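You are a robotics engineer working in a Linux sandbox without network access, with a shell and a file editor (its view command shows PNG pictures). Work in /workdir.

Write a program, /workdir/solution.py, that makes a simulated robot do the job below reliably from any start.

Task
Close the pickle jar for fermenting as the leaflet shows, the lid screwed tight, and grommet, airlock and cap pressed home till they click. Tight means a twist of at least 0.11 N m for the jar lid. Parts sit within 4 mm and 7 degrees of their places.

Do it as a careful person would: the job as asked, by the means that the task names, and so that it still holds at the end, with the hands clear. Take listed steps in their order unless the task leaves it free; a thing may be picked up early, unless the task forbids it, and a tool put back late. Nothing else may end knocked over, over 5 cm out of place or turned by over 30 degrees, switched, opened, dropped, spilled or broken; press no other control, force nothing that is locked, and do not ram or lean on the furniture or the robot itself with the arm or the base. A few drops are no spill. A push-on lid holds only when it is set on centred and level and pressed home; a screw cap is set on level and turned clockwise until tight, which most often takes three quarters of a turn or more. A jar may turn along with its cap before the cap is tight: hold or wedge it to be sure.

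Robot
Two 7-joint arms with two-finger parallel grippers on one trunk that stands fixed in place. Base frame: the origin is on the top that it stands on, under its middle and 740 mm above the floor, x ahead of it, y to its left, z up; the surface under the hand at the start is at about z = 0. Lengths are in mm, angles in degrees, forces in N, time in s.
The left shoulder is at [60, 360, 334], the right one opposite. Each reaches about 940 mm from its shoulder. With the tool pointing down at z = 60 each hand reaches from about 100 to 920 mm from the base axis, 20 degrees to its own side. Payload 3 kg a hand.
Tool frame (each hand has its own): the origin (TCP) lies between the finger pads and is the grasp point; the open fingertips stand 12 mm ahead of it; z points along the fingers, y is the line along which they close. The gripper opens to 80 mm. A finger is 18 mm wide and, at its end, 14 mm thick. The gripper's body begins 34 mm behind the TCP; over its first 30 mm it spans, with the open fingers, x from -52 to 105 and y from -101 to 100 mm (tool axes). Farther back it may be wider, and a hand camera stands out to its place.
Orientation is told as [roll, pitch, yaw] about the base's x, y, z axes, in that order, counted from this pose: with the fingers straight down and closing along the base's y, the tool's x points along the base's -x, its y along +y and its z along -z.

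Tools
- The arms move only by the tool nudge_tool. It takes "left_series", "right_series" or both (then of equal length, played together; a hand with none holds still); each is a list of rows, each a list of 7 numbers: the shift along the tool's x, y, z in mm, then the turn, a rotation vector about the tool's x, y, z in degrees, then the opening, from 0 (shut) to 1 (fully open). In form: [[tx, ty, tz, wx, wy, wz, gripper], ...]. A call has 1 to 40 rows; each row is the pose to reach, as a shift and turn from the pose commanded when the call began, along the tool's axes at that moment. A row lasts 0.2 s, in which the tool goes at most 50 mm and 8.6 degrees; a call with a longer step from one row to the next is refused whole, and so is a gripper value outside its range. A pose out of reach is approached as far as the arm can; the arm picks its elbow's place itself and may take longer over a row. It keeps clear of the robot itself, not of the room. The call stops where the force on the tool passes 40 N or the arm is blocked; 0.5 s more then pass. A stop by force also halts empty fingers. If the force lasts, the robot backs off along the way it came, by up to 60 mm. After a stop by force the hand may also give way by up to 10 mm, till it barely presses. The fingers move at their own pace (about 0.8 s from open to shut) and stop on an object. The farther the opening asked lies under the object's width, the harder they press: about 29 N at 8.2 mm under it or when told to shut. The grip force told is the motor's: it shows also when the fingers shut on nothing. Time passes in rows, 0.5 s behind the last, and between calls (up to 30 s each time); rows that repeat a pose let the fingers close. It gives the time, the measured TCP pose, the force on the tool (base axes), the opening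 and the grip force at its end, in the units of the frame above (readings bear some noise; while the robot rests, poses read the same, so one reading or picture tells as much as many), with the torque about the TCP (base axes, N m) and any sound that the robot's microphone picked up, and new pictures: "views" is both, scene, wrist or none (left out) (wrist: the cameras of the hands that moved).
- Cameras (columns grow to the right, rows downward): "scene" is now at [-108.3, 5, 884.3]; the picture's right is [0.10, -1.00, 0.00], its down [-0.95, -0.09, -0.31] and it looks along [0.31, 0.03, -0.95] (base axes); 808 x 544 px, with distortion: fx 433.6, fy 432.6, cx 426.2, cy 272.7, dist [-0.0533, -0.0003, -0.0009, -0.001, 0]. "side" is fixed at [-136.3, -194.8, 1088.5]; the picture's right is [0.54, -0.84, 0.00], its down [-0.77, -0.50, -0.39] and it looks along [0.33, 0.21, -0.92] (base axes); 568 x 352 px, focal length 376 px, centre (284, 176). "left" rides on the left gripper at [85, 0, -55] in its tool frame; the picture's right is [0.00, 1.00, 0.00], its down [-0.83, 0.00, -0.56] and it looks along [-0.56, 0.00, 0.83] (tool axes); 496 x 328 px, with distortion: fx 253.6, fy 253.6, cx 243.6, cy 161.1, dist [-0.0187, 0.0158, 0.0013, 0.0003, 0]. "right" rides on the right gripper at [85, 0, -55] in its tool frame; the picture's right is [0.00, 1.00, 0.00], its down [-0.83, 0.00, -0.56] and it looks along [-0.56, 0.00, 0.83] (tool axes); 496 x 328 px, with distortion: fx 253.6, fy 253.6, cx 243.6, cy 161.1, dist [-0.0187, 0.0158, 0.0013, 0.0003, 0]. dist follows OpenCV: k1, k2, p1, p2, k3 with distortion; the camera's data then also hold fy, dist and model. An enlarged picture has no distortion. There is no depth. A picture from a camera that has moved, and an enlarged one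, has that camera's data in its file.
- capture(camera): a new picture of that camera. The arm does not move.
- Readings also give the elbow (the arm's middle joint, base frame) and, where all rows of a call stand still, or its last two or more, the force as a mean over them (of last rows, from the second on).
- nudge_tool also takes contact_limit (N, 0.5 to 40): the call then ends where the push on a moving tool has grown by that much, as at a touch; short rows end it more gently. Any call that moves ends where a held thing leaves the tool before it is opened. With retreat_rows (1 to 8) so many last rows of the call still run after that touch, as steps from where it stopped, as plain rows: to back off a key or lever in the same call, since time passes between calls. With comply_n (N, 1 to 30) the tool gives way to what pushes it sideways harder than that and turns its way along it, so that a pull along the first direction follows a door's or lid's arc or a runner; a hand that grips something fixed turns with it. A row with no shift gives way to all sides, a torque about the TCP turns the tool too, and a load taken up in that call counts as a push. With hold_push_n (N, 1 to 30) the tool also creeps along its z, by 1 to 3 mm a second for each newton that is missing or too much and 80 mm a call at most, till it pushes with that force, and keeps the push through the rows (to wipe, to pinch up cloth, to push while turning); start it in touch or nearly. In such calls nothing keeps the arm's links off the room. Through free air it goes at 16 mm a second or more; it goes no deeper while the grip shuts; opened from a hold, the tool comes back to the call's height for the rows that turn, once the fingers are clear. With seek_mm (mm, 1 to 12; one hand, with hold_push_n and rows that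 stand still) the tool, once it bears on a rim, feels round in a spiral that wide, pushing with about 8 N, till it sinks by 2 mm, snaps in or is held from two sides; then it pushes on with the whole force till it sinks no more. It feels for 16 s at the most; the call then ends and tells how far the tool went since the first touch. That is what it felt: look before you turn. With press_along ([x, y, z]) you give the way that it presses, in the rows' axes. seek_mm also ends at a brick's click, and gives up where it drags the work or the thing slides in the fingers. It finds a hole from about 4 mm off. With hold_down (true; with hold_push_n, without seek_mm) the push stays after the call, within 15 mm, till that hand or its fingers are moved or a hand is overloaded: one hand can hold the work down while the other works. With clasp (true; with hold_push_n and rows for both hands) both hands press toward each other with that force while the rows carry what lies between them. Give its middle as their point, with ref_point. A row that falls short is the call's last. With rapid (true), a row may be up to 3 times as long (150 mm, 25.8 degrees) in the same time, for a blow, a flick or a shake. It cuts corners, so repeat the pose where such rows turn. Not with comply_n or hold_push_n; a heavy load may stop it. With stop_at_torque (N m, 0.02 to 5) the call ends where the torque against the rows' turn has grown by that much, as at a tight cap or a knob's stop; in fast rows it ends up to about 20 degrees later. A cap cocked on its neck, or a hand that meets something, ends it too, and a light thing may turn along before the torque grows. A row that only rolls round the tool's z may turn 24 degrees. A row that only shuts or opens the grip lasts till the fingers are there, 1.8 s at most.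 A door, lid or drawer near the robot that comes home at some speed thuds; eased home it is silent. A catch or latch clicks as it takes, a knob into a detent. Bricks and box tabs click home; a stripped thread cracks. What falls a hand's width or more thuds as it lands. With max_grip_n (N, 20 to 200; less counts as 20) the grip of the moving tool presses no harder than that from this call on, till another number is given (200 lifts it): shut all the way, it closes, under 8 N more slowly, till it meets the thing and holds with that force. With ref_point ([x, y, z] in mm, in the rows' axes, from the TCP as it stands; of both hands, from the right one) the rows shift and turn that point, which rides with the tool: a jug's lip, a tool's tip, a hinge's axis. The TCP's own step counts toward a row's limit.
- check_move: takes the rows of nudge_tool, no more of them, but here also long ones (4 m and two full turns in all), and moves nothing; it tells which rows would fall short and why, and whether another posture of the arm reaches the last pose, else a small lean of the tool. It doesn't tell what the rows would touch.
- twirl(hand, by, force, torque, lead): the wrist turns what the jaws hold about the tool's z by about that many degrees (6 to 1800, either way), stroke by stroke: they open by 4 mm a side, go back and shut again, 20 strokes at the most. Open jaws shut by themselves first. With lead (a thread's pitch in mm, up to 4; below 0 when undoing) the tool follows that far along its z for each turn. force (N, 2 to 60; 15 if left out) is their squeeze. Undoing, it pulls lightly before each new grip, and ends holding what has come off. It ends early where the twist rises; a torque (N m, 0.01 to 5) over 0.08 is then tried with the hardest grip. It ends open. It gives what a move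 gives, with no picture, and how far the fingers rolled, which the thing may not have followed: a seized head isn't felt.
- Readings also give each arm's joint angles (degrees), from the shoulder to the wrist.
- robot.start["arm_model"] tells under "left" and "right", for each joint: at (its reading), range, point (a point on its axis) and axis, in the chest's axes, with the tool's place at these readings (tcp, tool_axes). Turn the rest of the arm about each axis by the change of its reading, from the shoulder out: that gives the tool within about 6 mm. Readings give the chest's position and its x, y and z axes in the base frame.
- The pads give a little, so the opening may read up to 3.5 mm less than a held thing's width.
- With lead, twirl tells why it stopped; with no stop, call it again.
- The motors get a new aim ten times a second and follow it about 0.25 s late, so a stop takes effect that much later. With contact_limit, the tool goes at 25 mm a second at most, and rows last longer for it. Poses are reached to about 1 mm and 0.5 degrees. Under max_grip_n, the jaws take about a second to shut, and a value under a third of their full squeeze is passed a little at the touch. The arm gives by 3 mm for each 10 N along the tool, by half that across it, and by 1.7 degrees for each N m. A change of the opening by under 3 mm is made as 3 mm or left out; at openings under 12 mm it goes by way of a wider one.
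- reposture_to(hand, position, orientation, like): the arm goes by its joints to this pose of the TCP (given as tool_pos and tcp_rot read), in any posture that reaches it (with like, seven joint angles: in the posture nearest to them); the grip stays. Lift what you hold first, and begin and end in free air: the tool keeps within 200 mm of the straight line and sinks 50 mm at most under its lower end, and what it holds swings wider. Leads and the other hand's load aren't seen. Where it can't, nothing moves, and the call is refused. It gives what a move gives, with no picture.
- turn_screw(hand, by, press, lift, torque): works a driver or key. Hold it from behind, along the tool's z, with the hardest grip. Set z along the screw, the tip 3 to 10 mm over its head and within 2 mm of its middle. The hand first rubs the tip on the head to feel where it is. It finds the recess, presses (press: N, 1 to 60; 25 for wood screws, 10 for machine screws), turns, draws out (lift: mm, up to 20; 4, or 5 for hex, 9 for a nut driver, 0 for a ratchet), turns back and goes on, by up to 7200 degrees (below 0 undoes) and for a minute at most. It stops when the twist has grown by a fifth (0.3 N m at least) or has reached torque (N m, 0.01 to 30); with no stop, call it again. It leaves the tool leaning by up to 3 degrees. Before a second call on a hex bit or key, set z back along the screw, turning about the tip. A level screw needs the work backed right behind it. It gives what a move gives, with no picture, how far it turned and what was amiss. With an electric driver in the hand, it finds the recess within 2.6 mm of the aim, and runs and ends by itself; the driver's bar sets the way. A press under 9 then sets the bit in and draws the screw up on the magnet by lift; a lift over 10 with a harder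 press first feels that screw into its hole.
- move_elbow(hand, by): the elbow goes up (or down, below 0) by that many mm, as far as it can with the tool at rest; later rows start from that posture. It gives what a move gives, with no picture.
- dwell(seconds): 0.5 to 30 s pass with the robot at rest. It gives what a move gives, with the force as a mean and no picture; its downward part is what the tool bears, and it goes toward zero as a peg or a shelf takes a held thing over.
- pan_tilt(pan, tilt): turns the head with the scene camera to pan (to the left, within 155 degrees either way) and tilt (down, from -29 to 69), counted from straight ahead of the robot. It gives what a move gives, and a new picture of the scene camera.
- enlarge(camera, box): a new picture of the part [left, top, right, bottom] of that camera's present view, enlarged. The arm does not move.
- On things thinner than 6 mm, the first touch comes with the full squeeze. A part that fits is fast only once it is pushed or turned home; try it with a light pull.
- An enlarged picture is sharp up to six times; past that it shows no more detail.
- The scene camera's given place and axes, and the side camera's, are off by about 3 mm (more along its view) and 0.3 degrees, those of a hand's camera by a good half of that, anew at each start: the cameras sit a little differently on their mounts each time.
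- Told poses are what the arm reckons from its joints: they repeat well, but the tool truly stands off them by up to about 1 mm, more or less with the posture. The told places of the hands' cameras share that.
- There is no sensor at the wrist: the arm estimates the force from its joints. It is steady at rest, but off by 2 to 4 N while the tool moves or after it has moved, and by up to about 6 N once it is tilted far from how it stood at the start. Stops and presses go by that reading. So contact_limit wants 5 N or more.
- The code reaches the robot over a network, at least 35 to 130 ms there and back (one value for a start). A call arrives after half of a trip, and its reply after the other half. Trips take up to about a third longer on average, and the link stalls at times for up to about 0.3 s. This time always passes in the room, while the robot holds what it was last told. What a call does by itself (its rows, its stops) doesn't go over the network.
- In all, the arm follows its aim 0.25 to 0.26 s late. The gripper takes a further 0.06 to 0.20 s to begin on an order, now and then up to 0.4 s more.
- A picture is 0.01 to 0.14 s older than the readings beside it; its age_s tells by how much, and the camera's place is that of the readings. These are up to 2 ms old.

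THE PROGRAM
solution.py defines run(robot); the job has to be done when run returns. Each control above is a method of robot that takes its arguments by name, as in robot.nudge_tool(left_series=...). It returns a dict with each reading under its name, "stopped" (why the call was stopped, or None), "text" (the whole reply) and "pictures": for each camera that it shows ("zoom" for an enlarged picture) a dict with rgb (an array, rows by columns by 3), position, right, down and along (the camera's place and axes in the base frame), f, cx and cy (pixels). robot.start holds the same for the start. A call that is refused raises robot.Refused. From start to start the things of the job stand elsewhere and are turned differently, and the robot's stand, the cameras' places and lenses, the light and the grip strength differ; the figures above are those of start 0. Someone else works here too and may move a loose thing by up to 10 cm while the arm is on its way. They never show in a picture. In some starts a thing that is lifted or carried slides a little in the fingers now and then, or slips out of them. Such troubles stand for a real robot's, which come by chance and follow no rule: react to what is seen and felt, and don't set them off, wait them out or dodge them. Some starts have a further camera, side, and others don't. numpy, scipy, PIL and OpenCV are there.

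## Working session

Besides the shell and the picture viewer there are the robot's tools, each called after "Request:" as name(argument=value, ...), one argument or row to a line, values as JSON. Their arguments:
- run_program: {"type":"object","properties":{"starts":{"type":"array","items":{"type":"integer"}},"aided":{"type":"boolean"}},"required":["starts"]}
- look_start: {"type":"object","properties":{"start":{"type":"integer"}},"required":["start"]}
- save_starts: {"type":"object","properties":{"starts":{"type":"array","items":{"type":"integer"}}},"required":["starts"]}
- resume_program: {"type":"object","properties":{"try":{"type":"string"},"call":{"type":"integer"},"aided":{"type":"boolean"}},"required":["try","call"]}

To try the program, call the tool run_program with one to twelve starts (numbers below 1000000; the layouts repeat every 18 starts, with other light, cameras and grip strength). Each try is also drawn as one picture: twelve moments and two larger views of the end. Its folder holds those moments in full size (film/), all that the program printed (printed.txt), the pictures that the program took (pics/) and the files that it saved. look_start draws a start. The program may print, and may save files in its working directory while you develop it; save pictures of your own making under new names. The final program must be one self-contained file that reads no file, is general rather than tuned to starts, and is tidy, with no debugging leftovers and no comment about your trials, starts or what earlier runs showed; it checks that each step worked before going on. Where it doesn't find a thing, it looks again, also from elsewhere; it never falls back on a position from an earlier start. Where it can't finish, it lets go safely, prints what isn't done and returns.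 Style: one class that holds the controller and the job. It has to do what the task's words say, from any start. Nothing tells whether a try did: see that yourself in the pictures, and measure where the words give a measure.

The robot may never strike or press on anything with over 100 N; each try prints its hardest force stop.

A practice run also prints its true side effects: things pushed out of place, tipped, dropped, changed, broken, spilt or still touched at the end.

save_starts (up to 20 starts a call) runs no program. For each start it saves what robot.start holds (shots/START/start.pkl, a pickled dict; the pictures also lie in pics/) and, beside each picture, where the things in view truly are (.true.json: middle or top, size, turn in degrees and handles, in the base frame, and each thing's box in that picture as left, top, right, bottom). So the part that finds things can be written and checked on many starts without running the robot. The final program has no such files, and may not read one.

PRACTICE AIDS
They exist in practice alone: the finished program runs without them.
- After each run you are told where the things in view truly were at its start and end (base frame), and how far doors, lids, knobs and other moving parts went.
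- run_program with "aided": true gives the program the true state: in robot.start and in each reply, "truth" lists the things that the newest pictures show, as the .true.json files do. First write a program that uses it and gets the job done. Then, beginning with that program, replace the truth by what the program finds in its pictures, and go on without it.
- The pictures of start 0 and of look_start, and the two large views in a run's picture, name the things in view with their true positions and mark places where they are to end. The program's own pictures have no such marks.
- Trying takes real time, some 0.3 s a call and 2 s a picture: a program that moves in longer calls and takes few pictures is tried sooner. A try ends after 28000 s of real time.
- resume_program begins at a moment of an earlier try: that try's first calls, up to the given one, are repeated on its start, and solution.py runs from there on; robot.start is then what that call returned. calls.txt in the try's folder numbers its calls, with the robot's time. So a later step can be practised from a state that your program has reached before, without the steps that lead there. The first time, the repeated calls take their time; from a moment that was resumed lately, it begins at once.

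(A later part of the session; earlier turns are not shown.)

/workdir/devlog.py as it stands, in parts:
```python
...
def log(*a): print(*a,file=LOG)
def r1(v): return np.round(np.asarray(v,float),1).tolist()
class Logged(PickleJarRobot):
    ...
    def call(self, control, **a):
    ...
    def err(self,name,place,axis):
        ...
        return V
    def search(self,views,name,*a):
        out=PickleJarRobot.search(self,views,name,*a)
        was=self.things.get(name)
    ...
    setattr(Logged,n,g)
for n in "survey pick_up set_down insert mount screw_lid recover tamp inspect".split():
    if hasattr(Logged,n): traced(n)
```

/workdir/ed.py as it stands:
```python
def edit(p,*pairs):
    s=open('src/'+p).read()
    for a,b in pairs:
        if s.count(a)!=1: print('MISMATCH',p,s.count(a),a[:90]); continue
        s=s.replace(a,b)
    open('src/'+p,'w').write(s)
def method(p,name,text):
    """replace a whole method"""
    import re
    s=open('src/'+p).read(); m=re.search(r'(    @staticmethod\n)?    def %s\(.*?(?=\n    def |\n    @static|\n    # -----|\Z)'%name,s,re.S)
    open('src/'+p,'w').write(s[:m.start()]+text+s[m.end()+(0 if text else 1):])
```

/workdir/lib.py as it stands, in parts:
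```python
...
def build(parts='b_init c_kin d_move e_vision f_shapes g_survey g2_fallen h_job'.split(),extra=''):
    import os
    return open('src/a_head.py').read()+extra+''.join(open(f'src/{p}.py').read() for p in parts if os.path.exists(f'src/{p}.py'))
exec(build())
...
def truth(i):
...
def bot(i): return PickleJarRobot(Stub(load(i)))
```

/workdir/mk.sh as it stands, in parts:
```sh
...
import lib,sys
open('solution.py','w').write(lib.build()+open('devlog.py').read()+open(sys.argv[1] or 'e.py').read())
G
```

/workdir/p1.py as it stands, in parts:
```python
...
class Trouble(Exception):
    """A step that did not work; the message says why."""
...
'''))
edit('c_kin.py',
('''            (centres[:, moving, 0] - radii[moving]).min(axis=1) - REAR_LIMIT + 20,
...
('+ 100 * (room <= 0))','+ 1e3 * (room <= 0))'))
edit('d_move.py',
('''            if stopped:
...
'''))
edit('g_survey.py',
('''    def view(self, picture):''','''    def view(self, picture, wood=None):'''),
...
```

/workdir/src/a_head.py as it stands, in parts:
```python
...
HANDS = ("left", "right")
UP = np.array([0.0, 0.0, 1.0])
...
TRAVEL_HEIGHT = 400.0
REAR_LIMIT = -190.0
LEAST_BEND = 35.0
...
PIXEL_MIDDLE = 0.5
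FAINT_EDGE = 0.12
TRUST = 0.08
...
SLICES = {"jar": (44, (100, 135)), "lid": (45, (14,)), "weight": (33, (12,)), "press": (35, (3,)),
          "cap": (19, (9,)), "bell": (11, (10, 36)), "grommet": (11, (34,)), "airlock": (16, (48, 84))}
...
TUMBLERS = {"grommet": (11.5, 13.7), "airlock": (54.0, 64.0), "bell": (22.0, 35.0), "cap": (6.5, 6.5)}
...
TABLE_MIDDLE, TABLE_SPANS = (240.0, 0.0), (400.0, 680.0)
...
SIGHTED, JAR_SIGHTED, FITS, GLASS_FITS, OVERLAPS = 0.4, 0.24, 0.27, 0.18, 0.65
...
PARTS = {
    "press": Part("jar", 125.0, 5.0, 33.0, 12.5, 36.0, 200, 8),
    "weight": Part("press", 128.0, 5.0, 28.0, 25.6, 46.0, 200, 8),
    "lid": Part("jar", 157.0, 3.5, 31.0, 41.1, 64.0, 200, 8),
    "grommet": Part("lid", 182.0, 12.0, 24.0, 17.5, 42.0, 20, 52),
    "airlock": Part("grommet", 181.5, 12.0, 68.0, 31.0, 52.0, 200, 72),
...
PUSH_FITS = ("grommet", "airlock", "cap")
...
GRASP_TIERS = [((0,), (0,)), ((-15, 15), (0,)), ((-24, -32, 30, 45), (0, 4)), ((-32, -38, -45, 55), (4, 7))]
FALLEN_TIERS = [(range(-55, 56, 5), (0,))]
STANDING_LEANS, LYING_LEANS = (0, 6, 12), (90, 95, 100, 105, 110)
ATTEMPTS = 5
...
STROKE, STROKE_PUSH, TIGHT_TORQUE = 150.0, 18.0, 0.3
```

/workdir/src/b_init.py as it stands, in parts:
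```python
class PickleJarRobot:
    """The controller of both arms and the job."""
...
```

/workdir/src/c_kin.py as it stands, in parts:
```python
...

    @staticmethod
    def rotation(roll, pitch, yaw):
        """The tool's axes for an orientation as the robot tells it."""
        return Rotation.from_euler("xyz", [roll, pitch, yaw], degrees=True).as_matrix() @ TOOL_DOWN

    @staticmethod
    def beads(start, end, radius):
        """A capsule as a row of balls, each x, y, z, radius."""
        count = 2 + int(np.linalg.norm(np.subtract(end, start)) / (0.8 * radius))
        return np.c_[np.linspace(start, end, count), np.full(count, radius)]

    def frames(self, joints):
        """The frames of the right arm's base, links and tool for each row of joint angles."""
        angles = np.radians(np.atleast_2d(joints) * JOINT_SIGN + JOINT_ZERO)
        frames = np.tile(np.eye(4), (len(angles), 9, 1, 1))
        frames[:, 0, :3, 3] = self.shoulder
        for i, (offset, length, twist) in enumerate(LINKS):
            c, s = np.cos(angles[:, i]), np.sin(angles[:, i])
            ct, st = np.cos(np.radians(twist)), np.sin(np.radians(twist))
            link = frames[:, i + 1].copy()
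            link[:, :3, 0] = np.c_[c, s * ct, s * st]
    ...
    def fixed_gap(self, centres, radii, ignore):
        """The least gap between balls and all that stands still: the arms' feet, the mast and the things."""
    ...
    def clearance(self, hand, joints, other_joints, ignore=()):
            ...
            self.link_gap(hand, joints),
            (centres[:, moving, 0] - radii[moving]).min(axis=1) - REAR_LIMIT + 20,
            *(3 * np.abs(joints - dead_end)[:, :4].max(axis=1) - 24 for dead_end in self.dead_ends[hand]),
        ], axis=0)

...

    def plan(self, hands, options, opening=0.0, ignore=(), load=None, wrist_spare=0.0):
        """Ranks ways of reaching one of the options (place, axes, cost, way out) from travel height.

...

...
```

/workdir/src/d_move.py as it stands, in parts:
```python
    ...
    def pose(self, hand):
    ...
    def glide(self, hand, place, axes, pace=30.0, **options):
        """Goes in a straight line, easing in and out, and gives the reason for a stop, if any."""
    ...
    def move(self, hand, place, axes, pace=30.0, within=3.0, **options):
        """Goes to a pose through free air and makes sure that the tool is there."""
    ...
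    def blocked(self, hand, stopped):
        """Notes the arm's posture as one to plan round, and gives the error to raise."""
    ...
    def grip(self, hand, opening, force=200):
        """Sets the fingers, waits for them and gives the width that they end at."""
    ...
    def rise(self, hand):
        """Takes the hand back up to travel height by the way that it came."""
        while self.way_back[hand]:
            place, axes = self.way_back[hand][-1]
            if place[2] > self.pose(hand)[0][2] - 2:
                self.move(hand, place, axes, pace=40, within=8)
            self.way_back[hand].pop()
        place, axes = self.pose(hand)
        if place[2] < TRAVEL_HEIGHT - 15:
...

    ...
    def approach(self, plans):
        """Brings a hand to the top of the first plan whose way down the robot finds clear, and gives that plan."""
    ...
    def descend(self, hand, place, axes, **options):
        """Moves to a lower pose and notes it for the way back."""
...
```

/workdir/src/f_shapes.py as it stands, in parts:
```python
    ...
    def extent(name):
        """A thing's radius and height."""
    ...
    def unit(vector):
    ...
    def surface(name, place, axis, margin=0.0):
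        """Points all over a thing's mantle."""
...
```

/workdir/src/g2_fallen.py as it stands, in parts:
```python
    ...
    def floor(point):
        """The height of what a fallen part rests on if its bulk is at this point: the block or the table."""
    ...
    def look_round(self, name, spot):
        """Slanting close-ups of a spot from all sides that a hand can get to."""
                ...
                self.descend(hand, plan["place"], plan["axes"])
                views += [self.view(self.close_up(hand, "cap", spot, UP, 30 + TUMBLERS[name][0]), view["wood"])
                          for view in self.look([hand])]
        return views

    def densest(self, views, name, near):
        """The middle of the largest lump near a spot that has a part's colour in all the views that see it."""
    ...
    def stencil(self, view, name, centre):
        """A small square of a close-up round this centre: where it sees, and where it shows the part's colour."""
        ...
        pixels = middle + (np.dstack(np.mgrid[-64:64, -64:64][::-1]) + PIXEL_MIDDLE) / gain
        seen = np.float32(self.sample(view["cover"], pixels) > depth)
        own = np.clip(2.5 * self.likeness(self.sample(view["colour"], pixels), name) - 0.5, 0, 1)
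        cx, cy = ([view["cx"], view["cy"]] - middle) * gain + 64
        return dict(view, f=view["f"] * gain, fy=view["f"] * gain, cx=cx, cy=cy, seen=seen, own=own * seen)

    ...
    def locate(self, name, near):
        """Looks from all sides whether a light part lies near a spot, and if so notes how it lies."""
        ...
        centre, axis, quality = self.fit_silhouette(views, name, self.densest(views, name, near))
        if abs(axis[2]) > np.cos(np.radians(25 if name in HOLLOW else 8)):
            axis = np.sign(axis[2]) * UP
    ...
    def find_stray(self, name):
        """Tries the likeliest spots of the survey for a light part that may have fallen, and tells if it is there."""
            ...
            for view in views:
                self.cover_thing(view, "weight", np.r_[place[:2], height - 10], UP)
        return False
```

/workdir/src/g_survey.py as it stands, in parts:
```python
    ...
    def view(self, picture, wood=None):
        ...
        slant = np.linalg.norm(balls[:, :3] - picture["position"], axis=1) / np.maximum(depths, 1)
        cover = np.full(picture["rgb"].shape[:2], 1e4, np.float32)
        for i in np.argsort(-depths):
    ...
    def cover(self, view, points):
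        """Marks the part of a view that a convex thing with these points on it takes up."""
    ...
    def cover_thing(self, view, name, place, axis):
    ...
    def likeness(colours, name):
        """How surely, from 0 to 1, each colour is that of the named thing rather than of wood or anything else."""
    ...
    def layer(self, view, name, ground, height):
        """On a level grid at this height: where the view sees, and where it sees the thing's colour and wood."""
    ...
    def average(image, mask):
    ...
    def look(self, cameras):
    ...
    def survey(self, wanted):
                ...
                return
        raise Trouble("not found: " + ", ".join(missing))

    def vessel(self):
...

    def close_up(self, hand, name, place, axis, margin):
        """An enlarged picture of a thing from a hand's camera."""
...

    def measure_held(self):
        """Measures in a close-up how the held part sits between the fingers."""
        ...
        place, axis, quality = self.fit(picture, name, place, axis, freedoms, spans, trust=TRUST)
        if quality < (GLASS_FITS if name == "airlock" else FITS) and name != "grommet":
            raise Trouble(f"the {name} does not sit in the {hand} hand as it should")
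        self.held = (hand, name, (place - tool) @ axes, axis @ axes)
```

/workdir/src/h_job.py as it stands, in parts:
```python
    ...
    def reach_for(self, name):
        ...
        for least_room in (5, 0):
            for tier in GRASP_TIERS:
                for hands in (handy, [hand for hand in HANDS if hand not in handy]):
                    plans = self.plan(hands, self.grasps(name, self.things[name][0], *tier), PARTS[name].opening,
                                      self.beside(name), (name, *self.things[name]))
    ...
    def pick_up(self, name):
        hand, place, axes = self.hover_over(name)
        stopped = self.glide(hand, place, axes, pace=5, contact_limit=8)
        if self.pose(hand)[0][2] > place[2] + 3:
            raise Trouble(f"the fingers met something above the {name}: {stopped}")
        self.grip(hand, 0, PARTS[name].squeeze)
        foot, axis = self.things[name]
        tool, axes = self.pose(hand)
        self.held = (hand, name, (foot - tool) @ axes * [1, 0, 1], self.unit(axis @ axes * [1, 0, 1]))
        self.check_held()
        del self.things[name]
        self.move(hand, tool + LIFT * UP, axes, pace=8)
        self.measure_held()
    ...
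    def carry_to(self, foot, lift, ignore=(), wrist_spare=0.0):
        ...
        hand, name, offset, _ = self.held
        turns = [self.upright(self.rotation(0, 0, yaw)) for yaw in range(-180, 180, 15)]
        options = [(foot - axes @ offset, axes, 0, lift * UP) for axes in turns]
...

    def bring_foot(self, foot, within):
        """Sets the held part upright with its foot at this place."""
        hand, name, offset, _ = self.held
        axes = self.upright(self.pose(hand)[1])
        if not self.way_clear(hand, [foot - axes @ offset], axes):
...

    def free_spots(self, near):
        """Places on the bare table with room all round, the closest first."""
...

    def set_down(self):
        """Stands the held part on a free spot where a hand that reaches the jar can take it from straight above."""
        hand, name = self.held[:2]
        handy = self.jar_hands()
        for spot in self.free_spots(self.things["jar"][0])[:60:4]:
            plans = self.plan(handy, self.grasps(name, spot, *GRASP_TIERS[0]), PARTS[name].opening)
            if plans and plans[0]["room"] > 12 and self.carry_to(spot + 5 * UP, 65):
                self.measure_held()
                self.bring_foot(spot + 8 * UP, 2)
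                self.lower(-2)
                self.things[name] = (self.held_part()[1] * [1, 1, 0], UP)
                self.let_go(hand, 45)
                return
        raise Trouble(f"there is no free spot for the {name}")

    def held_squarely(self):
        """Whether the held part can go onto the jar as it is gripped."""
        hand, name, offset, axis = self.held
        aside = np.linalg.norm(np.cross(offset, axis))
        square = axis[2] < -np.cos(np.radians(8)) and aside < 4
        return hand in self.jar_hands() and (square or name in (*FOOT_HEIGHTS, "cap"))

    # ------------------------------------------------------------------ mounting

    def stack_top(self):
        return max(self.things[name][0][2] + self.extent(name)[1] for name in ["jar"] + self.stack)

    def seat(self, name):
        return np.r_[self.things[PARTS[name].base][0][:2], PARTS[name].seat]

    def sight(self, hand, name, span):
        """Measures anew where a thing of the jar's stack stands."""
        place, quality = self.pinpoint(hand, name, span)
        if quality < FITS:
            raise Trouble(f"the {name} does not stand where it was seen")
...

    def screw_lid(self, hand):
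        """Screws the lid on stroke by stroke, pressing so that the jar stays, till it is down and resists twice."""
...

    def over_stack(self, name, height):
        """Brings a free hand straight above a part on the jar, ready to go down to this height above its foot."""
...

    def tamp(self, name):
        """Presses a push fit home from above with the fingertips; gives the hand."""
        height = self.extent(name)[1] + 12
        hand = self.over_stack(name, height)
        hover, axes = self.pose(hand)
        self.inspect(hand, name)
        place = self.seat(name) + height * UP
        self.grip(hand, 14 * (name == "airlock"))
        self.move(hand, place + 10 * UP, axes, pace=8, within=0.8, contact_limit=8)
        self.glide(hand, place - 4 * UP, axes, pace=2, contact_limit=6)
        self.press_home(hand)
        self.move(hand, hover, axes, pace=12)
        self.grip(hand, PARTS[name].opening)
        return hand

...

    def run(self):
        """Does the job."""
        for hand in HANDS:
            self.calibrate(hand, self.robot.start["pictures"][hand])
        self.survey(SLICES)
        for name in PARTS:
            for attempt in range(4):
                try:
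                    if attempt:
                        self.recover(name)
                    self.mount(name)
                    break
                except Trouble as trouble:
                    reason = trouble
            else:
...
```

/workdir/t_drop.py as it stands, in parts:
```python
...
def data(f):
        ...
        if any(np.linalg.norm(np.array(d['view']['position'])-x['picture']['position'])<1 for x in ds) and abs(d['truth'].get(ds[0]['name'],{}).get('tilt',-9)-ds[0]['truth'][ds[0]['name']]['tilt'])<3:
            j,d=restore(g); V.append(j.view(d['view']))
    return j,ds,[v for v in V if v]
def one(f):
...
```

```bash
cd /workdir; cat > p2.py <<'E'
from ed import *
H='h_job.py'
edit('a_head.py',('REAR_LIMIT = -190.0','REAR_LIMIT, FRONT_LIMIT, RAILING_HEIGHT = -190.0, 655.0, 260.0'))
edit('c_kin.py',('''- REAR_LIMIT + 20,
''','''- REAR_LIMIT + 20,
            (np.maximum(FRONT_LIMIT - centres[..., 0], centres[..., 2] - RAILING_HEIGHT) - radii).min(axis=1),
'''))
edit('d_move.py',('''self.way_back[hand][-1]
''','''self.way_back[hand].pop()
'''),('''            self.way_back[hand].pop()
        place, axes = self.pose''','''        place, axes = self.pose'''))
edit('g_survey.py',('def measure_held(self):','def measure_held(self, strict=True):'),
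('''        if quality < (GLASS_FITS if name == "airlock" else FITS) and name != "grommet":
            raise Trouble(f"the {name} does not sit in the {hand} hand as it should")
        self.held = (hand, name, (place - tool) @ axes, axis @ axes)
''','''        if quality > (GLASS_FITS if name == "airlock" else FITS) or name == "grommet":
            self.held = (hand, name, (place - tool) @ axes, axis @ axes)
        elif strict:
            raise Trouble(f"the {name} does not sit in the {hand} hand as it should")
'''))
method(H,'grasps','''    @staticmethod
    def angle(one, another):
        return np.degrees(np.arccos(np.clip(one @ another, -1, 1)))

    def grasps(self, name, place, axis, tilts, offsets):
        """Poses of the tool from which a part can be gripped; those that point at its top cost least."""
        standing, options = self.angle(axis, UP) < 1, []
        for tilt in tilts:
            overhang = 12 * np.cos(np.radians(tilt)) + 9 * np.sin(np.radians(abs(tilt)))
            point = place + (PARTS[name].grasp - 12 + overhang) * UP
            if not standing:
                bulk, point = place + np.outer(TUMBLERS[name], axis)
                point[2] = max(point[2], self.floor(bulk) + 2 + overhang)
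            for yaw in np.degrees(np.arctan2(axis[1], axis[0])) + np.arange(-180, 180, 10):
                axes = self.rotation(0, tilt, yaw)
                ahead, cost = self.unit(axes[:, 2] * [1, 1, 0]), self.angle(-axes[:, 2], axis) * (0.1 if standing else 3)
                if abs(axes[:, 1] @ axis) < 0.02:
                    options += [(point - offset * ahead, axes, cost + offset, 35 * (UP - axes[:, 2])) for offset in offsets]
        return options
''')
method(H,'beside','''    def beside(self, name):
        """The things that the hand has to come close to when it takes this part."""
        apart = np.linalg.norm((self.things[name][0] - self.things.get("block", [np.inf])[0])[:2])
        return (name, "block") if apart < self.extent("block")[0] + self.extent(name)[0] else (name,)
''')
edit(H,('''for tier in GRASP_TIERS:''','''for tier in GRASP_TIERS if self.angle(self.things[name][1], UP) < 1 else FALLEN_TIERS:'''),
('self.grasps(name, self.things[name][0], *tier)','self.grasps(name, *self.things[name], *tier)'),
('''        stopped = self.glide(hand, place, axes, pace=5, contact_limit=8)
        if self.pose(hand)[0][2] > place[2] + 3:
            raise Trouble(f"the fingers met something above the {name}: {stopped}")
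''','''        stopped = self.glide(hand, place, axes, pace=5, contact_limit=8)
        if self.pose(hand)[0][2] > place[2] + 3:
            raise self.blocked(hand, stopped)
        self.stray = name if name in TUMBLERS else None
'''),
('''        foot, axis = self.things[name]
''','''        foot, axis = self.things.pop(name)
'''),('''        del self.things[name]
''',''))
method(H,'upright','''    def upright(self, axes, lean=0.0):
        """The tool's axes, turned as little as will set the held part upright, or leaning by so many degrees."""
        axis = axes @ self.held[3]
        goal = np.cos(np.radians(lean)) * UP + np.sin(np.radians(lean)) * self.unit(axis * [1, 1, 0])
        return Rotation.align_vectors([goal], [axis])[0].as_matrix() @ axes
''')
edit(H,('wrist_spare=0.0):\n        """Carries the held part, upright, till','wrist_spare=0.0, lean=0.0):\n        """Carries the held part till'),
('self.upright(self.rotation(0, 0, yaw)) for','self.upright(self.rotation(0, 0, yaw), lean) for'),
('def bring_foot(self, foot, within):','def bring_foot(self, foot, within, lean=0.0):'),
('self.upright(self.pose(hand)[1])','self.upright(self.pose(hand)[1], lean)'))
method(H,'free_spots','''    def free_spots(self, name):
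        """A few roomy places on the bare table from which a hand that reaches the jar could take the part."""
        ground = self.ground(TABLE_MIDDLE, TABLE_SPANS, 20)
        wood = np.max([self.layer(view, "wood", ground, 0)[..., 2] for view in self.views], axis=0)
        spots = ground[self.average(wood, np.ones((7, 7))) > 0.85]
        room = np.minimum(self.fixed_gap(spots[:, None] + 20 * UP, np.zeros(1), ()), 0.7 * (FRONT_LIMIT - spots[:, 0]))
        far = np.linalg.norm(spots - self.things["jar"][0], axis=1) + np.abs(spots[:, 1])
        handy, found = self.jar_hands(), []
        for spot in spots[np.argsort(far - 4 * np.minimum(room, 160) + 1e4 * (room < 100))][:min(60, (room >= 100).sum()):4]:
            plans = len(found) < 5 and self.plan(handy, self.grasps(name, spot, UP, *GRASP_TIERS[0]), PARTS[name].opening)
            found += [spot] if plans and plans[0]["room"] > 12 else []
        return found
''')
method(H,'set_down','''    def set_down(self):
        """Puts the held part on a free spot: standing if the hand can manage that, else on its side."""
        hand, name = self.held[:2]
        spots = self.free_spots(name)
        for lean in STANDING_LEANS * (name != "airlock") + LYING_LEANS * (name in TUMBLERS):
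            rest = -self.surface(name, 0 * UP, Rotation.from_euler("y", lean, degrees=True).apply(UP))[:, 2].min()
            for spot in spots:
                if self.carry_to(spot + (rest + 2) * UP, 65, lean=lean):
                    self.measure_held(strict=False)
                    self.bring_foot(spot + (rest + 9) * UP, 2, lean)
                    self.lower(rest - 1.5)
                    foot, axis = self.held_part()[1:]
                    self.things[name] = (foot, axis) if lean in LYING_LEANS else (foot * [1, 1, 0], UP)
                    self.let_go(hand, 45)
                    return
        raise Trouble(f"there is no free spot for the {name}")
''')
method(H,'held_squarely','''    def held_squarely(self):
        """Whether the held part can go onto the jar as it is gripped."""
        hand, name, offset, axis = self.held
        centred = np.linalg.norm(np.cross(offset, axis)) < (4 if PARTS[name].slant < 10 else 12)
        return centred and self.angle(axis, -UP) < PARTS[name].slant and hand in self.jar_hands()

    def fetch(self, name):
        """Takes a part, and sets it down to take it anew till it can go onto the jar as it is held; gives the hand."""
        for _ in range(4):
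            if not self.held:
                self.pick_up(name)
            if self.held_squarely():
                return self.held[0]
            self.set_down()
            place, axis = self.things[name]
            if name in TUMBLERS and not self.locate(name, place + TUMBLERS[name][0] * axis):
                raise Trouble(f"the {name} has not stayed where it was put down")
        raise Trouble(f"the {name} cannot be taken the right way up")
''')
method(H,'screw_lid','''    def grip_lid(self, hand, axes):
        """Grips the lid on the jar by its boss, with the tool rolled so."""
        place = self.things["lid"][0]
        tool = np.r_[place[:2], max(place[2], PARTS["lid"].seat) + PARTS["lid"].grasp + 1.5]
        self.move(hand, tool + 12 * UP, axes, within=0.8)
        self.glide(hand, tool, axes, pace=5, contact_limit=8)
        self.grip(hand, 0)
        self.held = (hand, "lid", (place - self.pose(hand)[0]) @ axes * [0, 0, 1], -UP)
        self.check_held()

    def screw_lid(self, hand):
        """Screws the lid on stroke by stroke, pressing so that the jar stays, till it is down and resists twice."""
        home = self.pose(hand)[1]
        back, ahead = self.roll_range(hand)
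        ahead = min(ahead, max(STROKE / 2, STROKE - back))
        back = min(back, STROKE - ahead)
        start = home @ Rotation.from_euler("z", -back, degrees=True).as_matrix()
        angle, resisted, tight = ahead, False, False
        for _ in range(1 + int(1300 / max(back + ahead, 60))):
            if not self.held:
                self.move(hand, self.pose(hand)[0], home if tight else start)
                self.things["lid"] = (self.pinpoint(hand, "lid", 5, rise=4)[0], UP)
                if tight and self.things["lid"][0][2] < PARTS["lid"].seat + 2.5:
                    return
                self.grip_lid(hand, start)
                angle = back + ahead
            turned, stopped = self.twist(hand, angle, TIGHT_TORQUE * (1.3 if resisted else 1))
            tight, resisted = resisted and stopped and turned < 20, stopped
            self.things["lid"] = (np.r_[self.seat("lid")[:2], self.held_part()[1][2]], UP)
            self.let_go(hand)
        raise Trouble("the lid does not get tight")
''')
method(H,'over_stack','''    def over_stack(self, name):
        """Brings a free hand straight above a part on the jar and gives that hand."""
        place = self.seat(name) + max(self.extent(name)[1], self.stack_top() - PARTS[name].seat) * UP
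        options = [(place, self.rotation(0, 0, yaw), 0, 55 * UP) for yaw in range(-180, 180, 30)]
        plan = self.approach(self.plan(HANDS, options, ignore=["jar"] + self.stack, wrist_spare=85 * (name == "lid")))
        if not plan:
            raise Trouble(f"no hand can reach the {name} on the jar")
        self.grip(plan["hand"], PARTS[name].opening)
        self.descend(plan["hand"], plan["hover"], plan["axes"])
        return plan["hand"]
''')
method(H,'tamp','''    def tamp(self, name):
        """Presses a push fit home from above with the fingertips; gives the hand."""
        hand, leeway = self.over_stack(name), PARTS[name].leeway
        hover, axes = self.pose(hand)
        self.inspect(hand, name, leeway + 2)
        place = self.seat(name) + (self.extent(name)[1] + 12) * UP
        self.grip(hand, 14 * (name == "airlock"))
        self.move(hand, place + (leeway + 5) * UP, axes, pace=8, within=0.8, contact_limit=8)
        self.glide(hand, place - 4 * UP, axes, pace=2, contact_limit=6)
        self.press_home(hand)
        self.move(hand, hover, axes, pace=12)
        self.grip(hand, PARTS[name].opening)
        return hand
''')
method(H,'inspect','''    def inspect(self, hand, name, within=6.0):
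        """Makes sure, in a close-up, that a part sits in its place."""
        self.things[name] = (self.seat(name), UP)
        place, quality = self.pinpoint(hand, name, 5, rise=within + 1, trust=TRUST)
        if quality < FITS or abs(place[2] - PARTS[name].seat) > within:
            raise Trouble(f"the {name} does not sit in its place")
''')
method(H,'mount','''    def put_on(self, name):
        """Takes a part and puts it in its place on the jar; of the lid it keeps hold. Gives the hand."""
        hand = self.fetch(name)
        self.insert(name)
        # The cap is pressed only once it is let go: in the grip it would lever the airlock out.
        if name in ("grommet", "airlock"):
            self.press_home(hand)
        self.things[name] = (self.seat(name), UP)
        self.stack.append(name)
        if name != "lid":
            self.let_go(hand, 50)
        return hand

    def mount(self, name):
        """Puts a part on the jar unless it is there already, makes it fast and checks that."""
        hand = self.over_stack(name) if name in self.stack else self.put_on(name)
        if name == "lid":
            self.screw_lid(hand)
        if name in PUSH_FITS and not self.clicked():
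            hand = self.tamp(name)
        self.inspect(hand, name)
        if name in PUSH_FITS and "snap" not in " ".join(self.sounds):
            if self.attempt < 2:
                raise Trouble(f"the {name} has not clicked home")
            print(f"The {name} is pressed into its place, but no click was heard.")
''')
method(H,'recover','''    def back_away(self):
        """Takes both hands up to travel height, with a held part unless it is on the jar."""
        if self.held:
            with suppress(Trouble):
                self.check_held()
        if self.held and self.held[1] in self.stack:
            self.let_go(self.held[0])
        for hand in HANDS:
            if not (self.held and self.held[0] == hand) and self.opening[hand] == 0:
                self.grip(hand, self.reading[hand + "_width"] + 10)
            self.rise(hand)

    def recover(self, name):
        """Backs away after a mishap and looks where things are now."""
        self.back_away()
        if self.held and self.attempt > 2:
            self.set_down()
        if name in TUMBLERS and self.attempt > 1:
            self.stray = name
        self.survey([self.vessel()] + [name] * (name in self.loose()))
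        if name == self.stray and not self.held:
            if self.find_stray(name):
                self.stack = self.done.copy()
            elif name not in self.stack:
                raise Trouble(f"not found: {name}")

    def persevere(self, name):
        """Mounts a part, in several attempts if need be."""
        for attempt in range(ATTEMPTS):
            self.attempt = attempt
            try:
                if attempt:
                    self.recover(name)
                return self.mount(name)
            except (Trouble, self.robot.Refused):
                if attempt == ATTEMPTS - 1:
                    raise

    def retire(self):
        """Lets go of what is still held, on a free spot or else right below the hand, and takes the hands clear."""
        with suppress(Trouble, self.robot.Refused):
            self.back_away()
            if self.held:
                self.set_down()
        with suppress(Trouble, self.robot.Refused):
            if self.held:
                self.lower(-2)
                self.let_go(self.held[0], 45)
        with suppress(Trouble, self.robot.Refused):
            self.back_away()
''')
method(H,'run','''    def run(self):
        """Does the job, or as much of it as it can, and tells what is left."""
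        try:
            for hand in HANDS:
                self.calibrate(hand, self.robot.start["pictures"][hand])
            self.survey(SLICES)
            for name in PARTS:
                self.persevere(name)
                self.done.append(name)
            print("The jar is closed: " + ", ".join(self.done) + " are in their places.")
        except (Trouble, self.robot.Refused) as trouble:
            print(f"Stopped, because {trouble}. Not done: " + ", ".join(name for name in PARTS if name not in self.done))
        self.retire()
''')
edit('g_survey.py',('"not found: " + ", ".join(missing)','"this was not found: " + ", ".join(missing)'))
edit(H,('f"not found: {name}"','f"the {name} was not found again"'))
E
python3 p2.py; sed -i 's/Trouble/RuntimeError/g' src/*.py; python3 -c "
import lib; s=lib.build(); print(len(s.splitlines()), max(map(len,s.splitlines())))"; python3 -m pyflakes --version 2>&1 | head -1; sed -n '/def survey/,/def vessel/p' src/g_survey.py
```

```text
1479 131
python3.13: No module named pyflakes
    def survey(self, wanted):
        """Looks over the table, from further places if need be, till the wanted things are found."""
        first = self.leaflet is None
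        self.views = self.look_from(np.array(LOOKOUTS[0], float))
        for count, spot in enumerate(LOOKOUTS[1:]):
            self.views += self.look_from(np.array(spot, float)) + self.look(self.fixed_cameras())
            if first:
                self.leaflet = self.search_leaflet(self.views)
            found = self.find_things(1 - 0.1 * count)
            missing = [name for name in wanted if name not in found]
            if not missing and count >= self.attempt - 1:
                return
        raise RuntimeError("this was not found: " + ", ".join(missing))

    def vessel(self):
```

```bash
cd /workdir; cat > p3.py <<'E'
from ed import *
method('g_survey.py','close_up','''    def zoom(self, hand, points, radius):
        """An enlarged picture, from a hand's camera, of all that lies within this radius of the points."""
        camera = self.mounted(hand, self.robot.start["pictures"][hand])
        size = np.array(camera["rgb"].shape[1::-1])
        pixels, depths = self.project(camera, np.array(points))
        reach = (radius * camera["f"] / np.maximum(depths, 30))[:, None] * 1.1
        box = np.clip([(pixels - reach).min(axis=0), (pixels + reach).max(axis=0)], 0, size).astype(int)
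        if (box[1] - box[0]).min() < 12:
            raise RuntimeError(f"what the {hand} camera should see is out of its view")
        return self.mounted(hand, self.call("enlarge", camera=hand, box=box.ravel().tolist())["pictures"]["zoom"])

    def close_up(self, hand, name, place, axis, margin):
        """An enlarged picture of a thing, or of the top of a tall one."""
        radius, height = self.extent(name)
        return self.zoom(hand, place + np.outer([max(height - 90, 0), height], axis), radius + margin)
''')
edit('g2_fallen.py',('''self.close_up(hand, "cap", spot, UP, 30 + TUMBLERS[name][0]), view["wood"])
                          for view in self.look([hand])]''','''self.zoom(hand, [spot], 45 + TUMBLERS[name][0]), view["wood"])
                          for view in self.look([hand])]'''),
('self.cover_thing(view, "weight", np.r_[place[:2], height - 10], UP)','self.cover(view, np.r_[place[:2], height] + self.lattice((30, 30, 10), 10))'))
edit('h_job.py',('''        self.descend(plan["hand"], plan["hover"], plan["axes"])
        return plan["hand"]
''','''        self.descend(plan["hand"], plan["hover"], plan["axes"])
        self.sight(plan["hand"], self.vessel(), 20)
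        return plan["hand"]
'''))
E
python3 p3.py; python3 - <<'E'
s=open('devlog.py').read()
s=s.replace('''    def search(self,views,name,*a):
        out=PickleJarRobot.search(self,views,name,*a)''','''    def look_round(self,name,spot):
        V=PickleJarRobot.look_round(self,name,spot); self.npic+=1
        pickle.dump(dict(views=[{k:x for k,x in v.items() if k not in('colour',)} for v in V],name=name,spot=spot,things=dict(self.things),leaflet=self.leaflet,truth=self.T),open('round%03d_%s.pkl'%(self.npic,name),'wb'))
        return V
    def fit_silhouette(self,views,name,centre):
        out=PickleJarRobot.fit_silhouette(self,views,name,centre); log('   SIL%03d'%self.npic,name,len(views),'views',r1(centre),r1(out[0]),'tilt %.0f q %.2f'%(self.angle(out[1],UP),out[2])); return out
    def end_light(self,views,name,c,o):
        x=PickleJarRobot.end_light(self,views,name,c,o); log('   END',r1(o),'%.2f'%x); return x
    def locate(self,name,near):
        ok=PickleJarRobot.locate(self,name,near); t=self.T.get(name,{})
        log('   LOCATE',name,ok,r1(near),*(('tilt %.0f'%self.angle(self.things[name][1],UP),self.err(name,*self.things[name])) if ok else (t.get('centre'),t.get('tilt')))); return ok
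    def bring_foot(self,foot,within,lean=0.):
        if lean or self.angle(self.held[3],-UP)>8: log('   SLANT %.0f lean %d'%(self.angle(self.held[3],-UP),lean))
        return PickleJarRobot.bring_foot(self,foot,within,lean)
    def search(self,views,name,*a,**k):
        out=PickleJarRobot.search(self,views,name,*a,**k)''')
s=s.replace('tamp inspect"','tamp inspect retire"')
open('devlog.py','w').write(s)
E
cat > e.py <<'E'
def run(robot):
    j=Logged(robot); t0=time.time()
    try: j.run()
    except Exception: log(traceback.format_exc()); print(traceback.format_exc()[-300:])
    print('real',round(time.time()-t0),'attempts',j.tries,[h[:7] for h in j.heard])
E
cat >> devlog.py <<'E'
_rec=Logged.recover; Logged.tries=[]
def _r(self,name): self.tries.append(name); return _rec(self,name)
Logged.recover=_r
E
cat > e3.py <<'E'
_pick=Logged.pick_up; DROPPED=[]
def pick_and_drop(j,name):
    _pick(j,name)
    if name not in TUMBLERS or name in DROPPED: return
    DROPPED.append(name); rng=np.random.default_rng([int(abs(x)*7) for x in j.things['jar'][0]]+[len(DROPPED)]); hand=j.held[0]; w=j.reading[hand+'_width']
    if name in FOOT_HEIGHTS and rng.random()<.6:
        j.move(hand,*j.way_back[hand][1]); j.way_back[hand]=j.way_back[hand][:1]
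        row=j.row(hand,*j.way_back[hand][0]); row=row/np.linalg.norm(row[:3])*38
        j.call('nudge_tool',**{hand+'_series':[[*map(float,row*k),(w+(10 if name=='grommet' else 4))/80] for k in (.5,1.5,2.5,3.5)]})
    else:
        spots=j.free_spots(name)
        for lean,h in ([(150,190),(130,150)] if name!='airlock' and rng.random()<.7 else [])+[(85,70),(55,45),(0,100)]:
            if any(j.carry_to(s+h*UP,20,lean=lean) for s in spots[:3]): break
        j.grip(hand,w+12)
    j.opening[hand]=w+12; j.call('dwell',seconds=3); j.grip(hand,79); log('   DROPPED',name); j.check_held()
Logged.pick_up=pick_and_drop
E
cat e.py >> e3.py; sh mk.sh e3.py; cat > t_loc.py <<'E'
from t_drop import *
def one(f):
    j,ds,V=data(f); n=ds[0]['name']; t=ds[-1]['truth'][n]; c=np.array(t['centre']); t0=time.time()
    Z=[j.view(d['picture'],v['wood']) for v,d in zip(V,ds)]
    for z in Z: z['cover'][:]=1e4
    j.look_round=lambda *a:Z; j.things={k:v for k,v in ds[0]['things'].items() if k not in(n,'grommet')}; j.leaflet=None
    ok=j.locate(n,c+[10,-8,6])
    print(f[14:16],n,len(Z),'true',t['tilt'],*(('got %.0f'%j.angle(j.things[n][1],UP),np.round(j.things[n][0]+j.things[n][1]*j.extent(n)[1]/2-c,1)) if ok else ['NOT FOUND']),'%.0fs'%(time.time()-t0),flush=True)
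if __name__=='__main__': Pool(2).map(one,sorted(glob.glob('runs/020_*/drop_*_0.pkl')),1)
E
OMP_NUM_THREADS=1 timeout 560 python3 t_loc.py | sort -k2,2
```

```text
40 airlock 2 true 111 got 111 [-1.2 -0.7  0.2] 1s
41 airlock 2 true 0 NOT FOUND 1s
43 airlock 2 true 0 NOT FOUND 1s
45 airlock 2 true 105 got 107 [0.5 0.4 1.7] 1s
46 airlock 2 true 111 got 110 [ 1.  -1.6 -0.2] 1s
48 airlock 2 true 0 got 0 [-0.9  1.1 -0.6] 1s
49 airlock 2 true 0 NOT FOUND 1s
50 airlock 2 true 1 NOT FOUND 1s
42 bell 2 true 0 got 0 [-0.9  0.  -2.8] 0s
43 bell 2 true 0 got 0 [-0.5  0.5 -2.8] 1s
44 bell 2 true 0 got 0 [ 1.3 -0.5 -2.8] 0s
45 bell 2 true 0 got 0 [-0.9 -0.2 -2.8] 1s
46 bell 2 true 90 got 90 [-1.3 -0.8  0.5] 1s
47 bell 2 true 0 got 0 [ 0.4 -0.6 -2.8] 1s
48 bell 2 true 0 got 0 [-1.2  0.8 -2.8] 1s
49 bell 2 true 0 got 0 [ 0.4  0.1 -2.8] 1s
50 bell 1 true 0 NOT FOUND 0s
40 cap 1 true 0 NOT FOUND 0s
41 cap 2 true 0 got 0 [-0.1 -0.3  0. ] 0s
44 cap 2 true 0 got 0 [ 0.2 -0.4  0. ] 1s
45 cap 1 true 0 NOT FOUND 0s
46 cap 2 true 0 got 0 [ 0.2 -0.2  0. ] 0s
47 cap 2 true 0 got 0 [ 0.4 -0.3  0. ] 1s
48 cap 2 true 0 got 0 [ 0.2 -0.2  0. ] 1s
49 cap 2 true 0 got 0 [ 0.1 -0.3  0. ] 0s
50 cap 2 true 0 got 0 [0.7 0.  0. ] 1s
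40 grommet 2 true 39 got 30 [ 0.9 -0.5 -2. ] 1s
41 grommet 2 true 74 got 73 [ 0.2 -0.2 -0.2] 0s
42 grommet 2 true 54 got 51 [-0.3 -0.4 -1.4] 0s
43 grommet 2 true 35 got 36 [-0.3 -1.5 -0.1] 0s
44 grommet 2 true 0 got 0 [ 0.9  0.6 -0.7] 1s
45 grommet 2 true 180 got 180 [-0.2  0.2 -0.9] 1s
46 grommet 2 true 0 got 0 [-0.   0.  -2.3] 1s
47 grommet 2 true 59 got 57 [-0.9 -0.3  0.8] 1s
48 grommet 2 true 75 got 76 [ 0.6 -0.1  0.5] 0s
49 grommet 2 true 0 got 14 [ 0.4  0.8 -1.4] 1s
50 grommet 2 true 0 got 9 [ 0.2  0.8 -1.6] 1s
```

```bash
cd /workdir; sed -i 's/np.radians(25 if name in HOLLOW else 8)/np.radians(22)/' src/g2_fallen.py; python3 - <<'E'
from t_drop import *
ims=[]
for s in (41,43,49,50,48):
    j,ds,V=data(f'runs/020_start{s}/drop_airlock_0.pkl'); n='airlock'; c=np.array(ds[-1]['truth'][n]['centre'])
    Z=[j.view(d['picture'],v['wood']) for v,d in zip(V,ds)]
    for z in Z: z['cover'][:]=1e4
    cen=j.densest(Z,n,c+[10,-8,6]); r=j.fit_silhouette(Z,n,cen); print(s,cen-c,np.round(r[0]-c),round(j.angle(r[1],UP)),round(r[2],2))
    for z in Z:
        st=j.stencil(z,n,cen); ims.append(cv2.resize(np.dstack([(255*st['own']).astype(np.uint8)]*3),(160,160))); ims.append(cv2.resize(z['rgb'],(160,160),interpolation=cv2.INTER_AREA))
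sheet(ims,8)
E
```

```text
41 [-25.  42.  56.] [-36.   6.  81.] 67 0.39
43 [ 0. -3. 21.] [ 0. -2. 13.] 1 0.6
49 [-2.5 -0.5 21. ] [-1. -0. 13.] 2 0.36
50 [-2.5 -3.  21. ] [ 9. -2. 67.] 21 0.38
48 [-2.5  4.5 21. ] [-1.  1. 12.] 2 0.59
```

View /workdir/v/a.png

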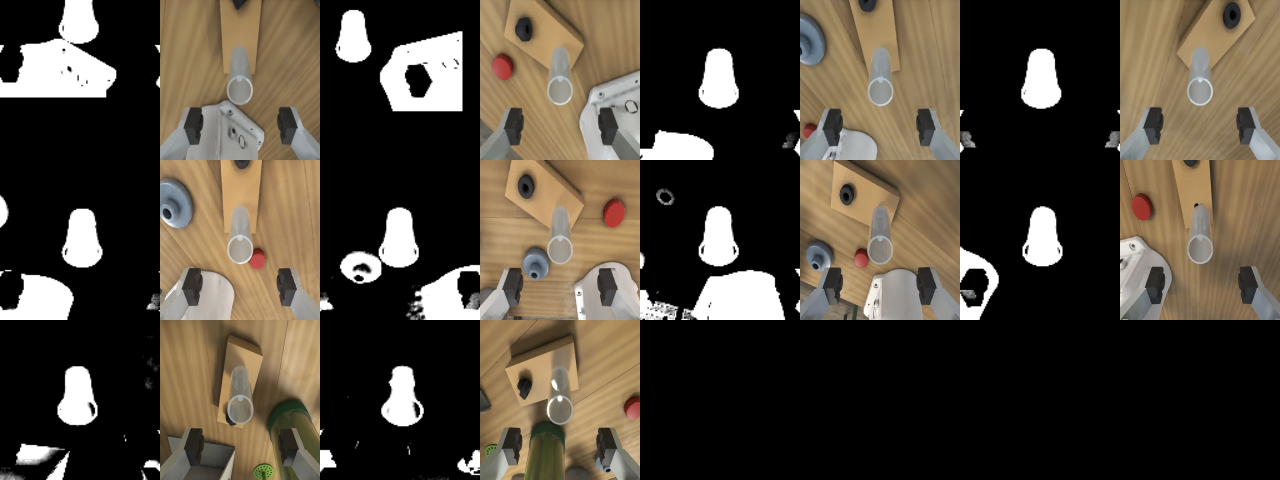

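```bash
cd /workdir; python3 - <<'E'
from ed import *
edit('g2_fallen.py',('''        seen = np.float32(self.sample(view["cover"], pixels) > depth)
        own = np.clip(2.5 * self.likeness(self.sample(view["colour"], pixels), name) - 0.5, 0, 1)
''','''        seen = np.float32(self.sample(view["cover"], pixels) > 0.9 * UNCOVERED)
        own = seen * np.clip(2.5 * self.likeness(self.sample(view["colour"], pixels), name) - 0.5, 0, 1)
        patches = cv2.connectedComponents(np.uint8(own > 0))[1]
        own *= np.isin(patches, patches[52:76, 52:76])
'''),('own=own * seen)','own=own)'))
edit('g_survey.py',('1e4, np.float32)','UNCOVERED, np.float32)'))
edit('a_head.py',('FAINT_EDGE =','UNCOVERED = 1e4\nFAINT_EDGE ='))
s=open('t_drop.py').read().replace("V.append(j.view(d['view']))","V.append(dict(j.view(d['view']) or {},reading=j.reading))").replace('for v in V if v]',"for v in V if 'wood' in v]"); open('t_drop.py','w').write(s)
s=open('t_loc.py').read().replace('''    Z=[j.view(d['picture'],v['wood']) for v,d in zip(V,ds)]
    for z in Z: z['cover'][:]=1e4
''','''    Z=[]
    for v,d in zip(V,ds): j.reading=v['reading']; Z.append(j.view(d['picture'],v['wood']))
    fs=j.fit_silhouette; Q=[0]
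    def g(*a): o=fs(*a); Q[0]=o[2]; return o
    j.fit_silhouette=g
''').replace("'%.0fs'%(time.time()-t0)","'q %.2f'%Q[0]"); open('t_loc.py','w').write(s)
E
OMP_NUM_THREADS=1 timeout 560 python3 t_loc.py | sort -k2,2 | awk '$3==2' | grep -v "true 0 got 0.*q 0.[89]"; OMP_NUM_THREADS=1 timeout 300 python3 t_chain.py 2>&1 | tail -12
```

```text
40 airlock 2 true 111 got 111 [-1.2 -0.7  0.2] q 0.92
45 airlock 2 true 105 got 107 [0.5 0.4 1.7] q 0.90
46 airlock 2 true 111 got 110 [ 1.  -1.6 -0.2] q 0.90
50 airlock 2 true 1 got 0 [-0.6 -0.9 -0.6] q 0.87
46 bell 2 true 90 got 90 [-1.3 -0.8  0.5] q 0.93
40 grommet 2 true 39 got 30 [ 0.9 -0.5 -2. ] q 0.92
41 grommet 2 true 74 got 73 [ 0.2 -0.2 -0.2] q 0.94
42 grommet 2 true 54 got 51 [-0.3 -0.4 -1.4] q 0.94
43 grommet 2 true 35 got 36 [-0.3 -1.5 -0.1] q 0.92
45 grommet 2 true 180 got 180 [-0.1  0.1 -0.8] q 0.94
47 grommet 2 true 59 got 57 [-0.9 -0.3  0.8] q 0.94
48 grommet 2 true 75 got 76 [ 0.6 -0.1  0.5] q 0.93
Traceback (most recent call last):
  File "/workdir/t_chain.py", line 32, in <module>
    names=sys.argv[1].split(); CH={n:chains(n) for n in names}
          ~~~~~~~~^^^
IndexError: list index out of range
```

```bash
cd /workdir; cat t_chain.py | head -45
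```

```text
from lib import *
from multiprocessing import Pool
def chains(name):
    C=[]
    for r in sorted(glob.glob('runs/01[89]_*')):
        cur=None;base=None
        for f in sorted(glob.glob(r+'/fit*.pkl')):
            n=f.split('_')[-1][:-4]
            if n not in (name,PARTS[name].base): continue
            d=pickle.load(open(f,'rb')); held=len(d['spans'])==3 and d['spans'][0]==7
            if n==name and held:
                if d['place'][2]<60 and cur is None: cur=[]
                if cur is not None: cur.append(d)
                if cur and base is not None and d['place'][2]>150 and len(cur)>=3: C.append((f,cur,base)); cur=None
            elif n==name: cur=None; base=None
            elif cur: base=d
    return C
def ev(a):
    name,shape,trust=a; j=bot(0); O=[]
    if shape: SHAPES[name]=shape
    for f,cur,b in CH[name]:
        P,R,_=cur[0]['picture']['hand']; off,ax=(cur[0]['place']-P)@R,cur[0]['axis']@R
        for d in cur:
            P,R,_=d['picture']['hand']; pl,axw,q=P+R@off,R@ax,0
            if trust<9: pl,axw,q=j.fit(d['picture'],name,pl,axw,d['freedoms'],d['spans'],(),trust)
            off,ax=(pl-P)@R,axw@R
        t=d['truth'][name]; tb=b['truth'][PARTS[name].base]
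        e=pl+axw*t['size'][2]/2-t['centre']; eb=b['out'][0]-tb['centre']; eb[2]=0; x=j.unit(R[:,0]*[1,1,0])
        O.append(((e-eb)@x,(e-eb)@R[:,1],e[2],np.degrees(np.arccos(min(1,axw[2])))-t['tilt'],q))
    O=np.array(O); return '%s %s %s n%d mean %s sd %s max %s'%(name,shape or '',trust,len(O),O.mean(0).round(1),O.std(0).round(1),np.abs(O).max(0).round(1)[:4])
if __name__=='__main__':
    names=sys.argv[1].split(); CH={n:chains(n) for n in names}
    jobs=eval(sys.argv[2])
    with Pool(8) as p: print('\n'.join(p.map(ev,jobs)))
```

```bash
cd /workdir; OMP_NUM_THREADS=1 timeout 400 python3 t_chain.py airlock "[('airlock',([(3.7,1.5,32.4),(16,32.4,82)],[(14,81.8)]),.08),('airlock',([(3.7,1.5,19),(6.7,19,25),(16,32.4,82)],[(14,81.8)]),.08)]"
cat > t_slant.py <<'E'
from lib import *
from multiprocessing import Pool
def one(i):
    j=bot(i); T=truth(i); out='%2d '%i; t0=time.time()
    j.things={'jar':(np.r_[T['jar']['centre'][:2],0.],UP)}; L=T.get('leaflet'); j.leaflet=L and (*L['centre'][:2],L['yaw'])
    for n in ('bell','cap'): j.things[n]=(np.r_[T[n]['centre'][:2],0.],UP)
    j.things['block']=(np.r_[(np.add(T['grommet']['centre'],T['airlock']['centre'])/2)[:2],0],UP)
    for n in ('press','weight','lid','grommet'): j.stack.append(n); j.things[n]=(j.seat(n),UP)
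    j.approach=lambda plans: (setattr(j,'P',plans),None)[1]
    for th in (40,50,65):
        for h in HANDS:
            ax=np.array([-np.sin(np.radians(th)),0,-np.cos(np.radians(th))]); j.held=(h,'airlock',-64*ax,ax)
            j.carry_to(j.seat('airlock'),j.stack_top()+55-181.5,['jar']+j.stack)
            out+=' %d%s:%s'%(th,h[0],'%2d'%j.P[0]['room'] if j.P else '--')
    return out+' cam z %.2f %.0fs'%(j.P[0]['axes'][2,0] if j.P else 0,time.time()-t0)
print('\n'.join(Pool(2).map(one,range(18))))
E
OMP_NUM_THREADS=1 timeout 500 python3 t_slant.py
```

```text
airlock ([(3.7, 1.5, 32.4), (16, 32.4, 82)], [(14, 81.8)]) 0.08 n17 mean [-0.  -0.   0.1  0.   0.4] sd [0.4 0.3 0.4 0.4 0. ] max [0.9 0.8 0.9 0.9]
airlock ([(3.7, 1.5, 19), (6.7, 19, 25), (16, 32.4, 82)], [(14, 81.8)]) 0.08 n17 mean [-0.1 -0.   0.1  0.1  0.4] sd [0.4 0.3 0.4 0.4 0. ] max [1.  0.8 0.9 0.9]
 0  40l:47 40r:41 50l:47 50r:41 65l:54 65r:44 cam z -0.91 7s
 1  40l:45 40r:49 50l:52 50r:43 65l:40 65r:39 cam z -0.91 7s
 2  40l:48 40r:54 50l:49 50r:48 65l:41 65r:44 cam z -0.91 7s
 3  40l:36 40r:57 50l:41 50r:57 65l:42 65r:57 cam z -0.91 8s
 4  40l:57 40r:51 50l:31 50r:53 65l:29 65r:61 cam z -0.91 7s
 5  40l:29 40r:28 50l:40 50r:31 65l:34 65r:29 cam z -0.91 7s
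 6  40l:40 40r:55 50l:42 50r:50 65l:36 65r:48 cam z -0.91 7s
 7  40l:36 40r:57 50l:34 50r:57 65l:63 65r:57 cam z -0.91 7s
 8  40l:55 40r:60 50l:26 50r:28 65l:26 65r:57 cam z -0.91 7s
 9  40l:56 40r:57 50l:26 50r:31 65l:25 65r:30 cam z -0.91 7s
10  40l:43 40r:32 50l:42 50r:32 65l:37 65r:34 cam z -0.91 7s
11  40l:27 40r:42 50l:26 50r:40 65l:28 65r:41 cam z -0.91 7s
12  40l:47 40r:55 50l:47 50r:55 65l:40 65r:28 cam z -0.91 7s
13  40l:50 40r:57 50l:52 50r:36 65l:47 65r:34 cam z -0.91 7s
14  40l:27 40r:46 50l:27 50r:31 65l:31 65r:27 cam z -0.91 7s
15  40l:50 40r:28 50l:48 50r:28 65l:32 65r:31 cam z -0.91 7s
16  40l:36 40r:48 50l:35 50r:47 65l:39 65r:49 cam z -0.91 7s
17  40l:50 40r:51 50l:51 50r:52 65l:40 65r:40 cam z -0.91 7s
```

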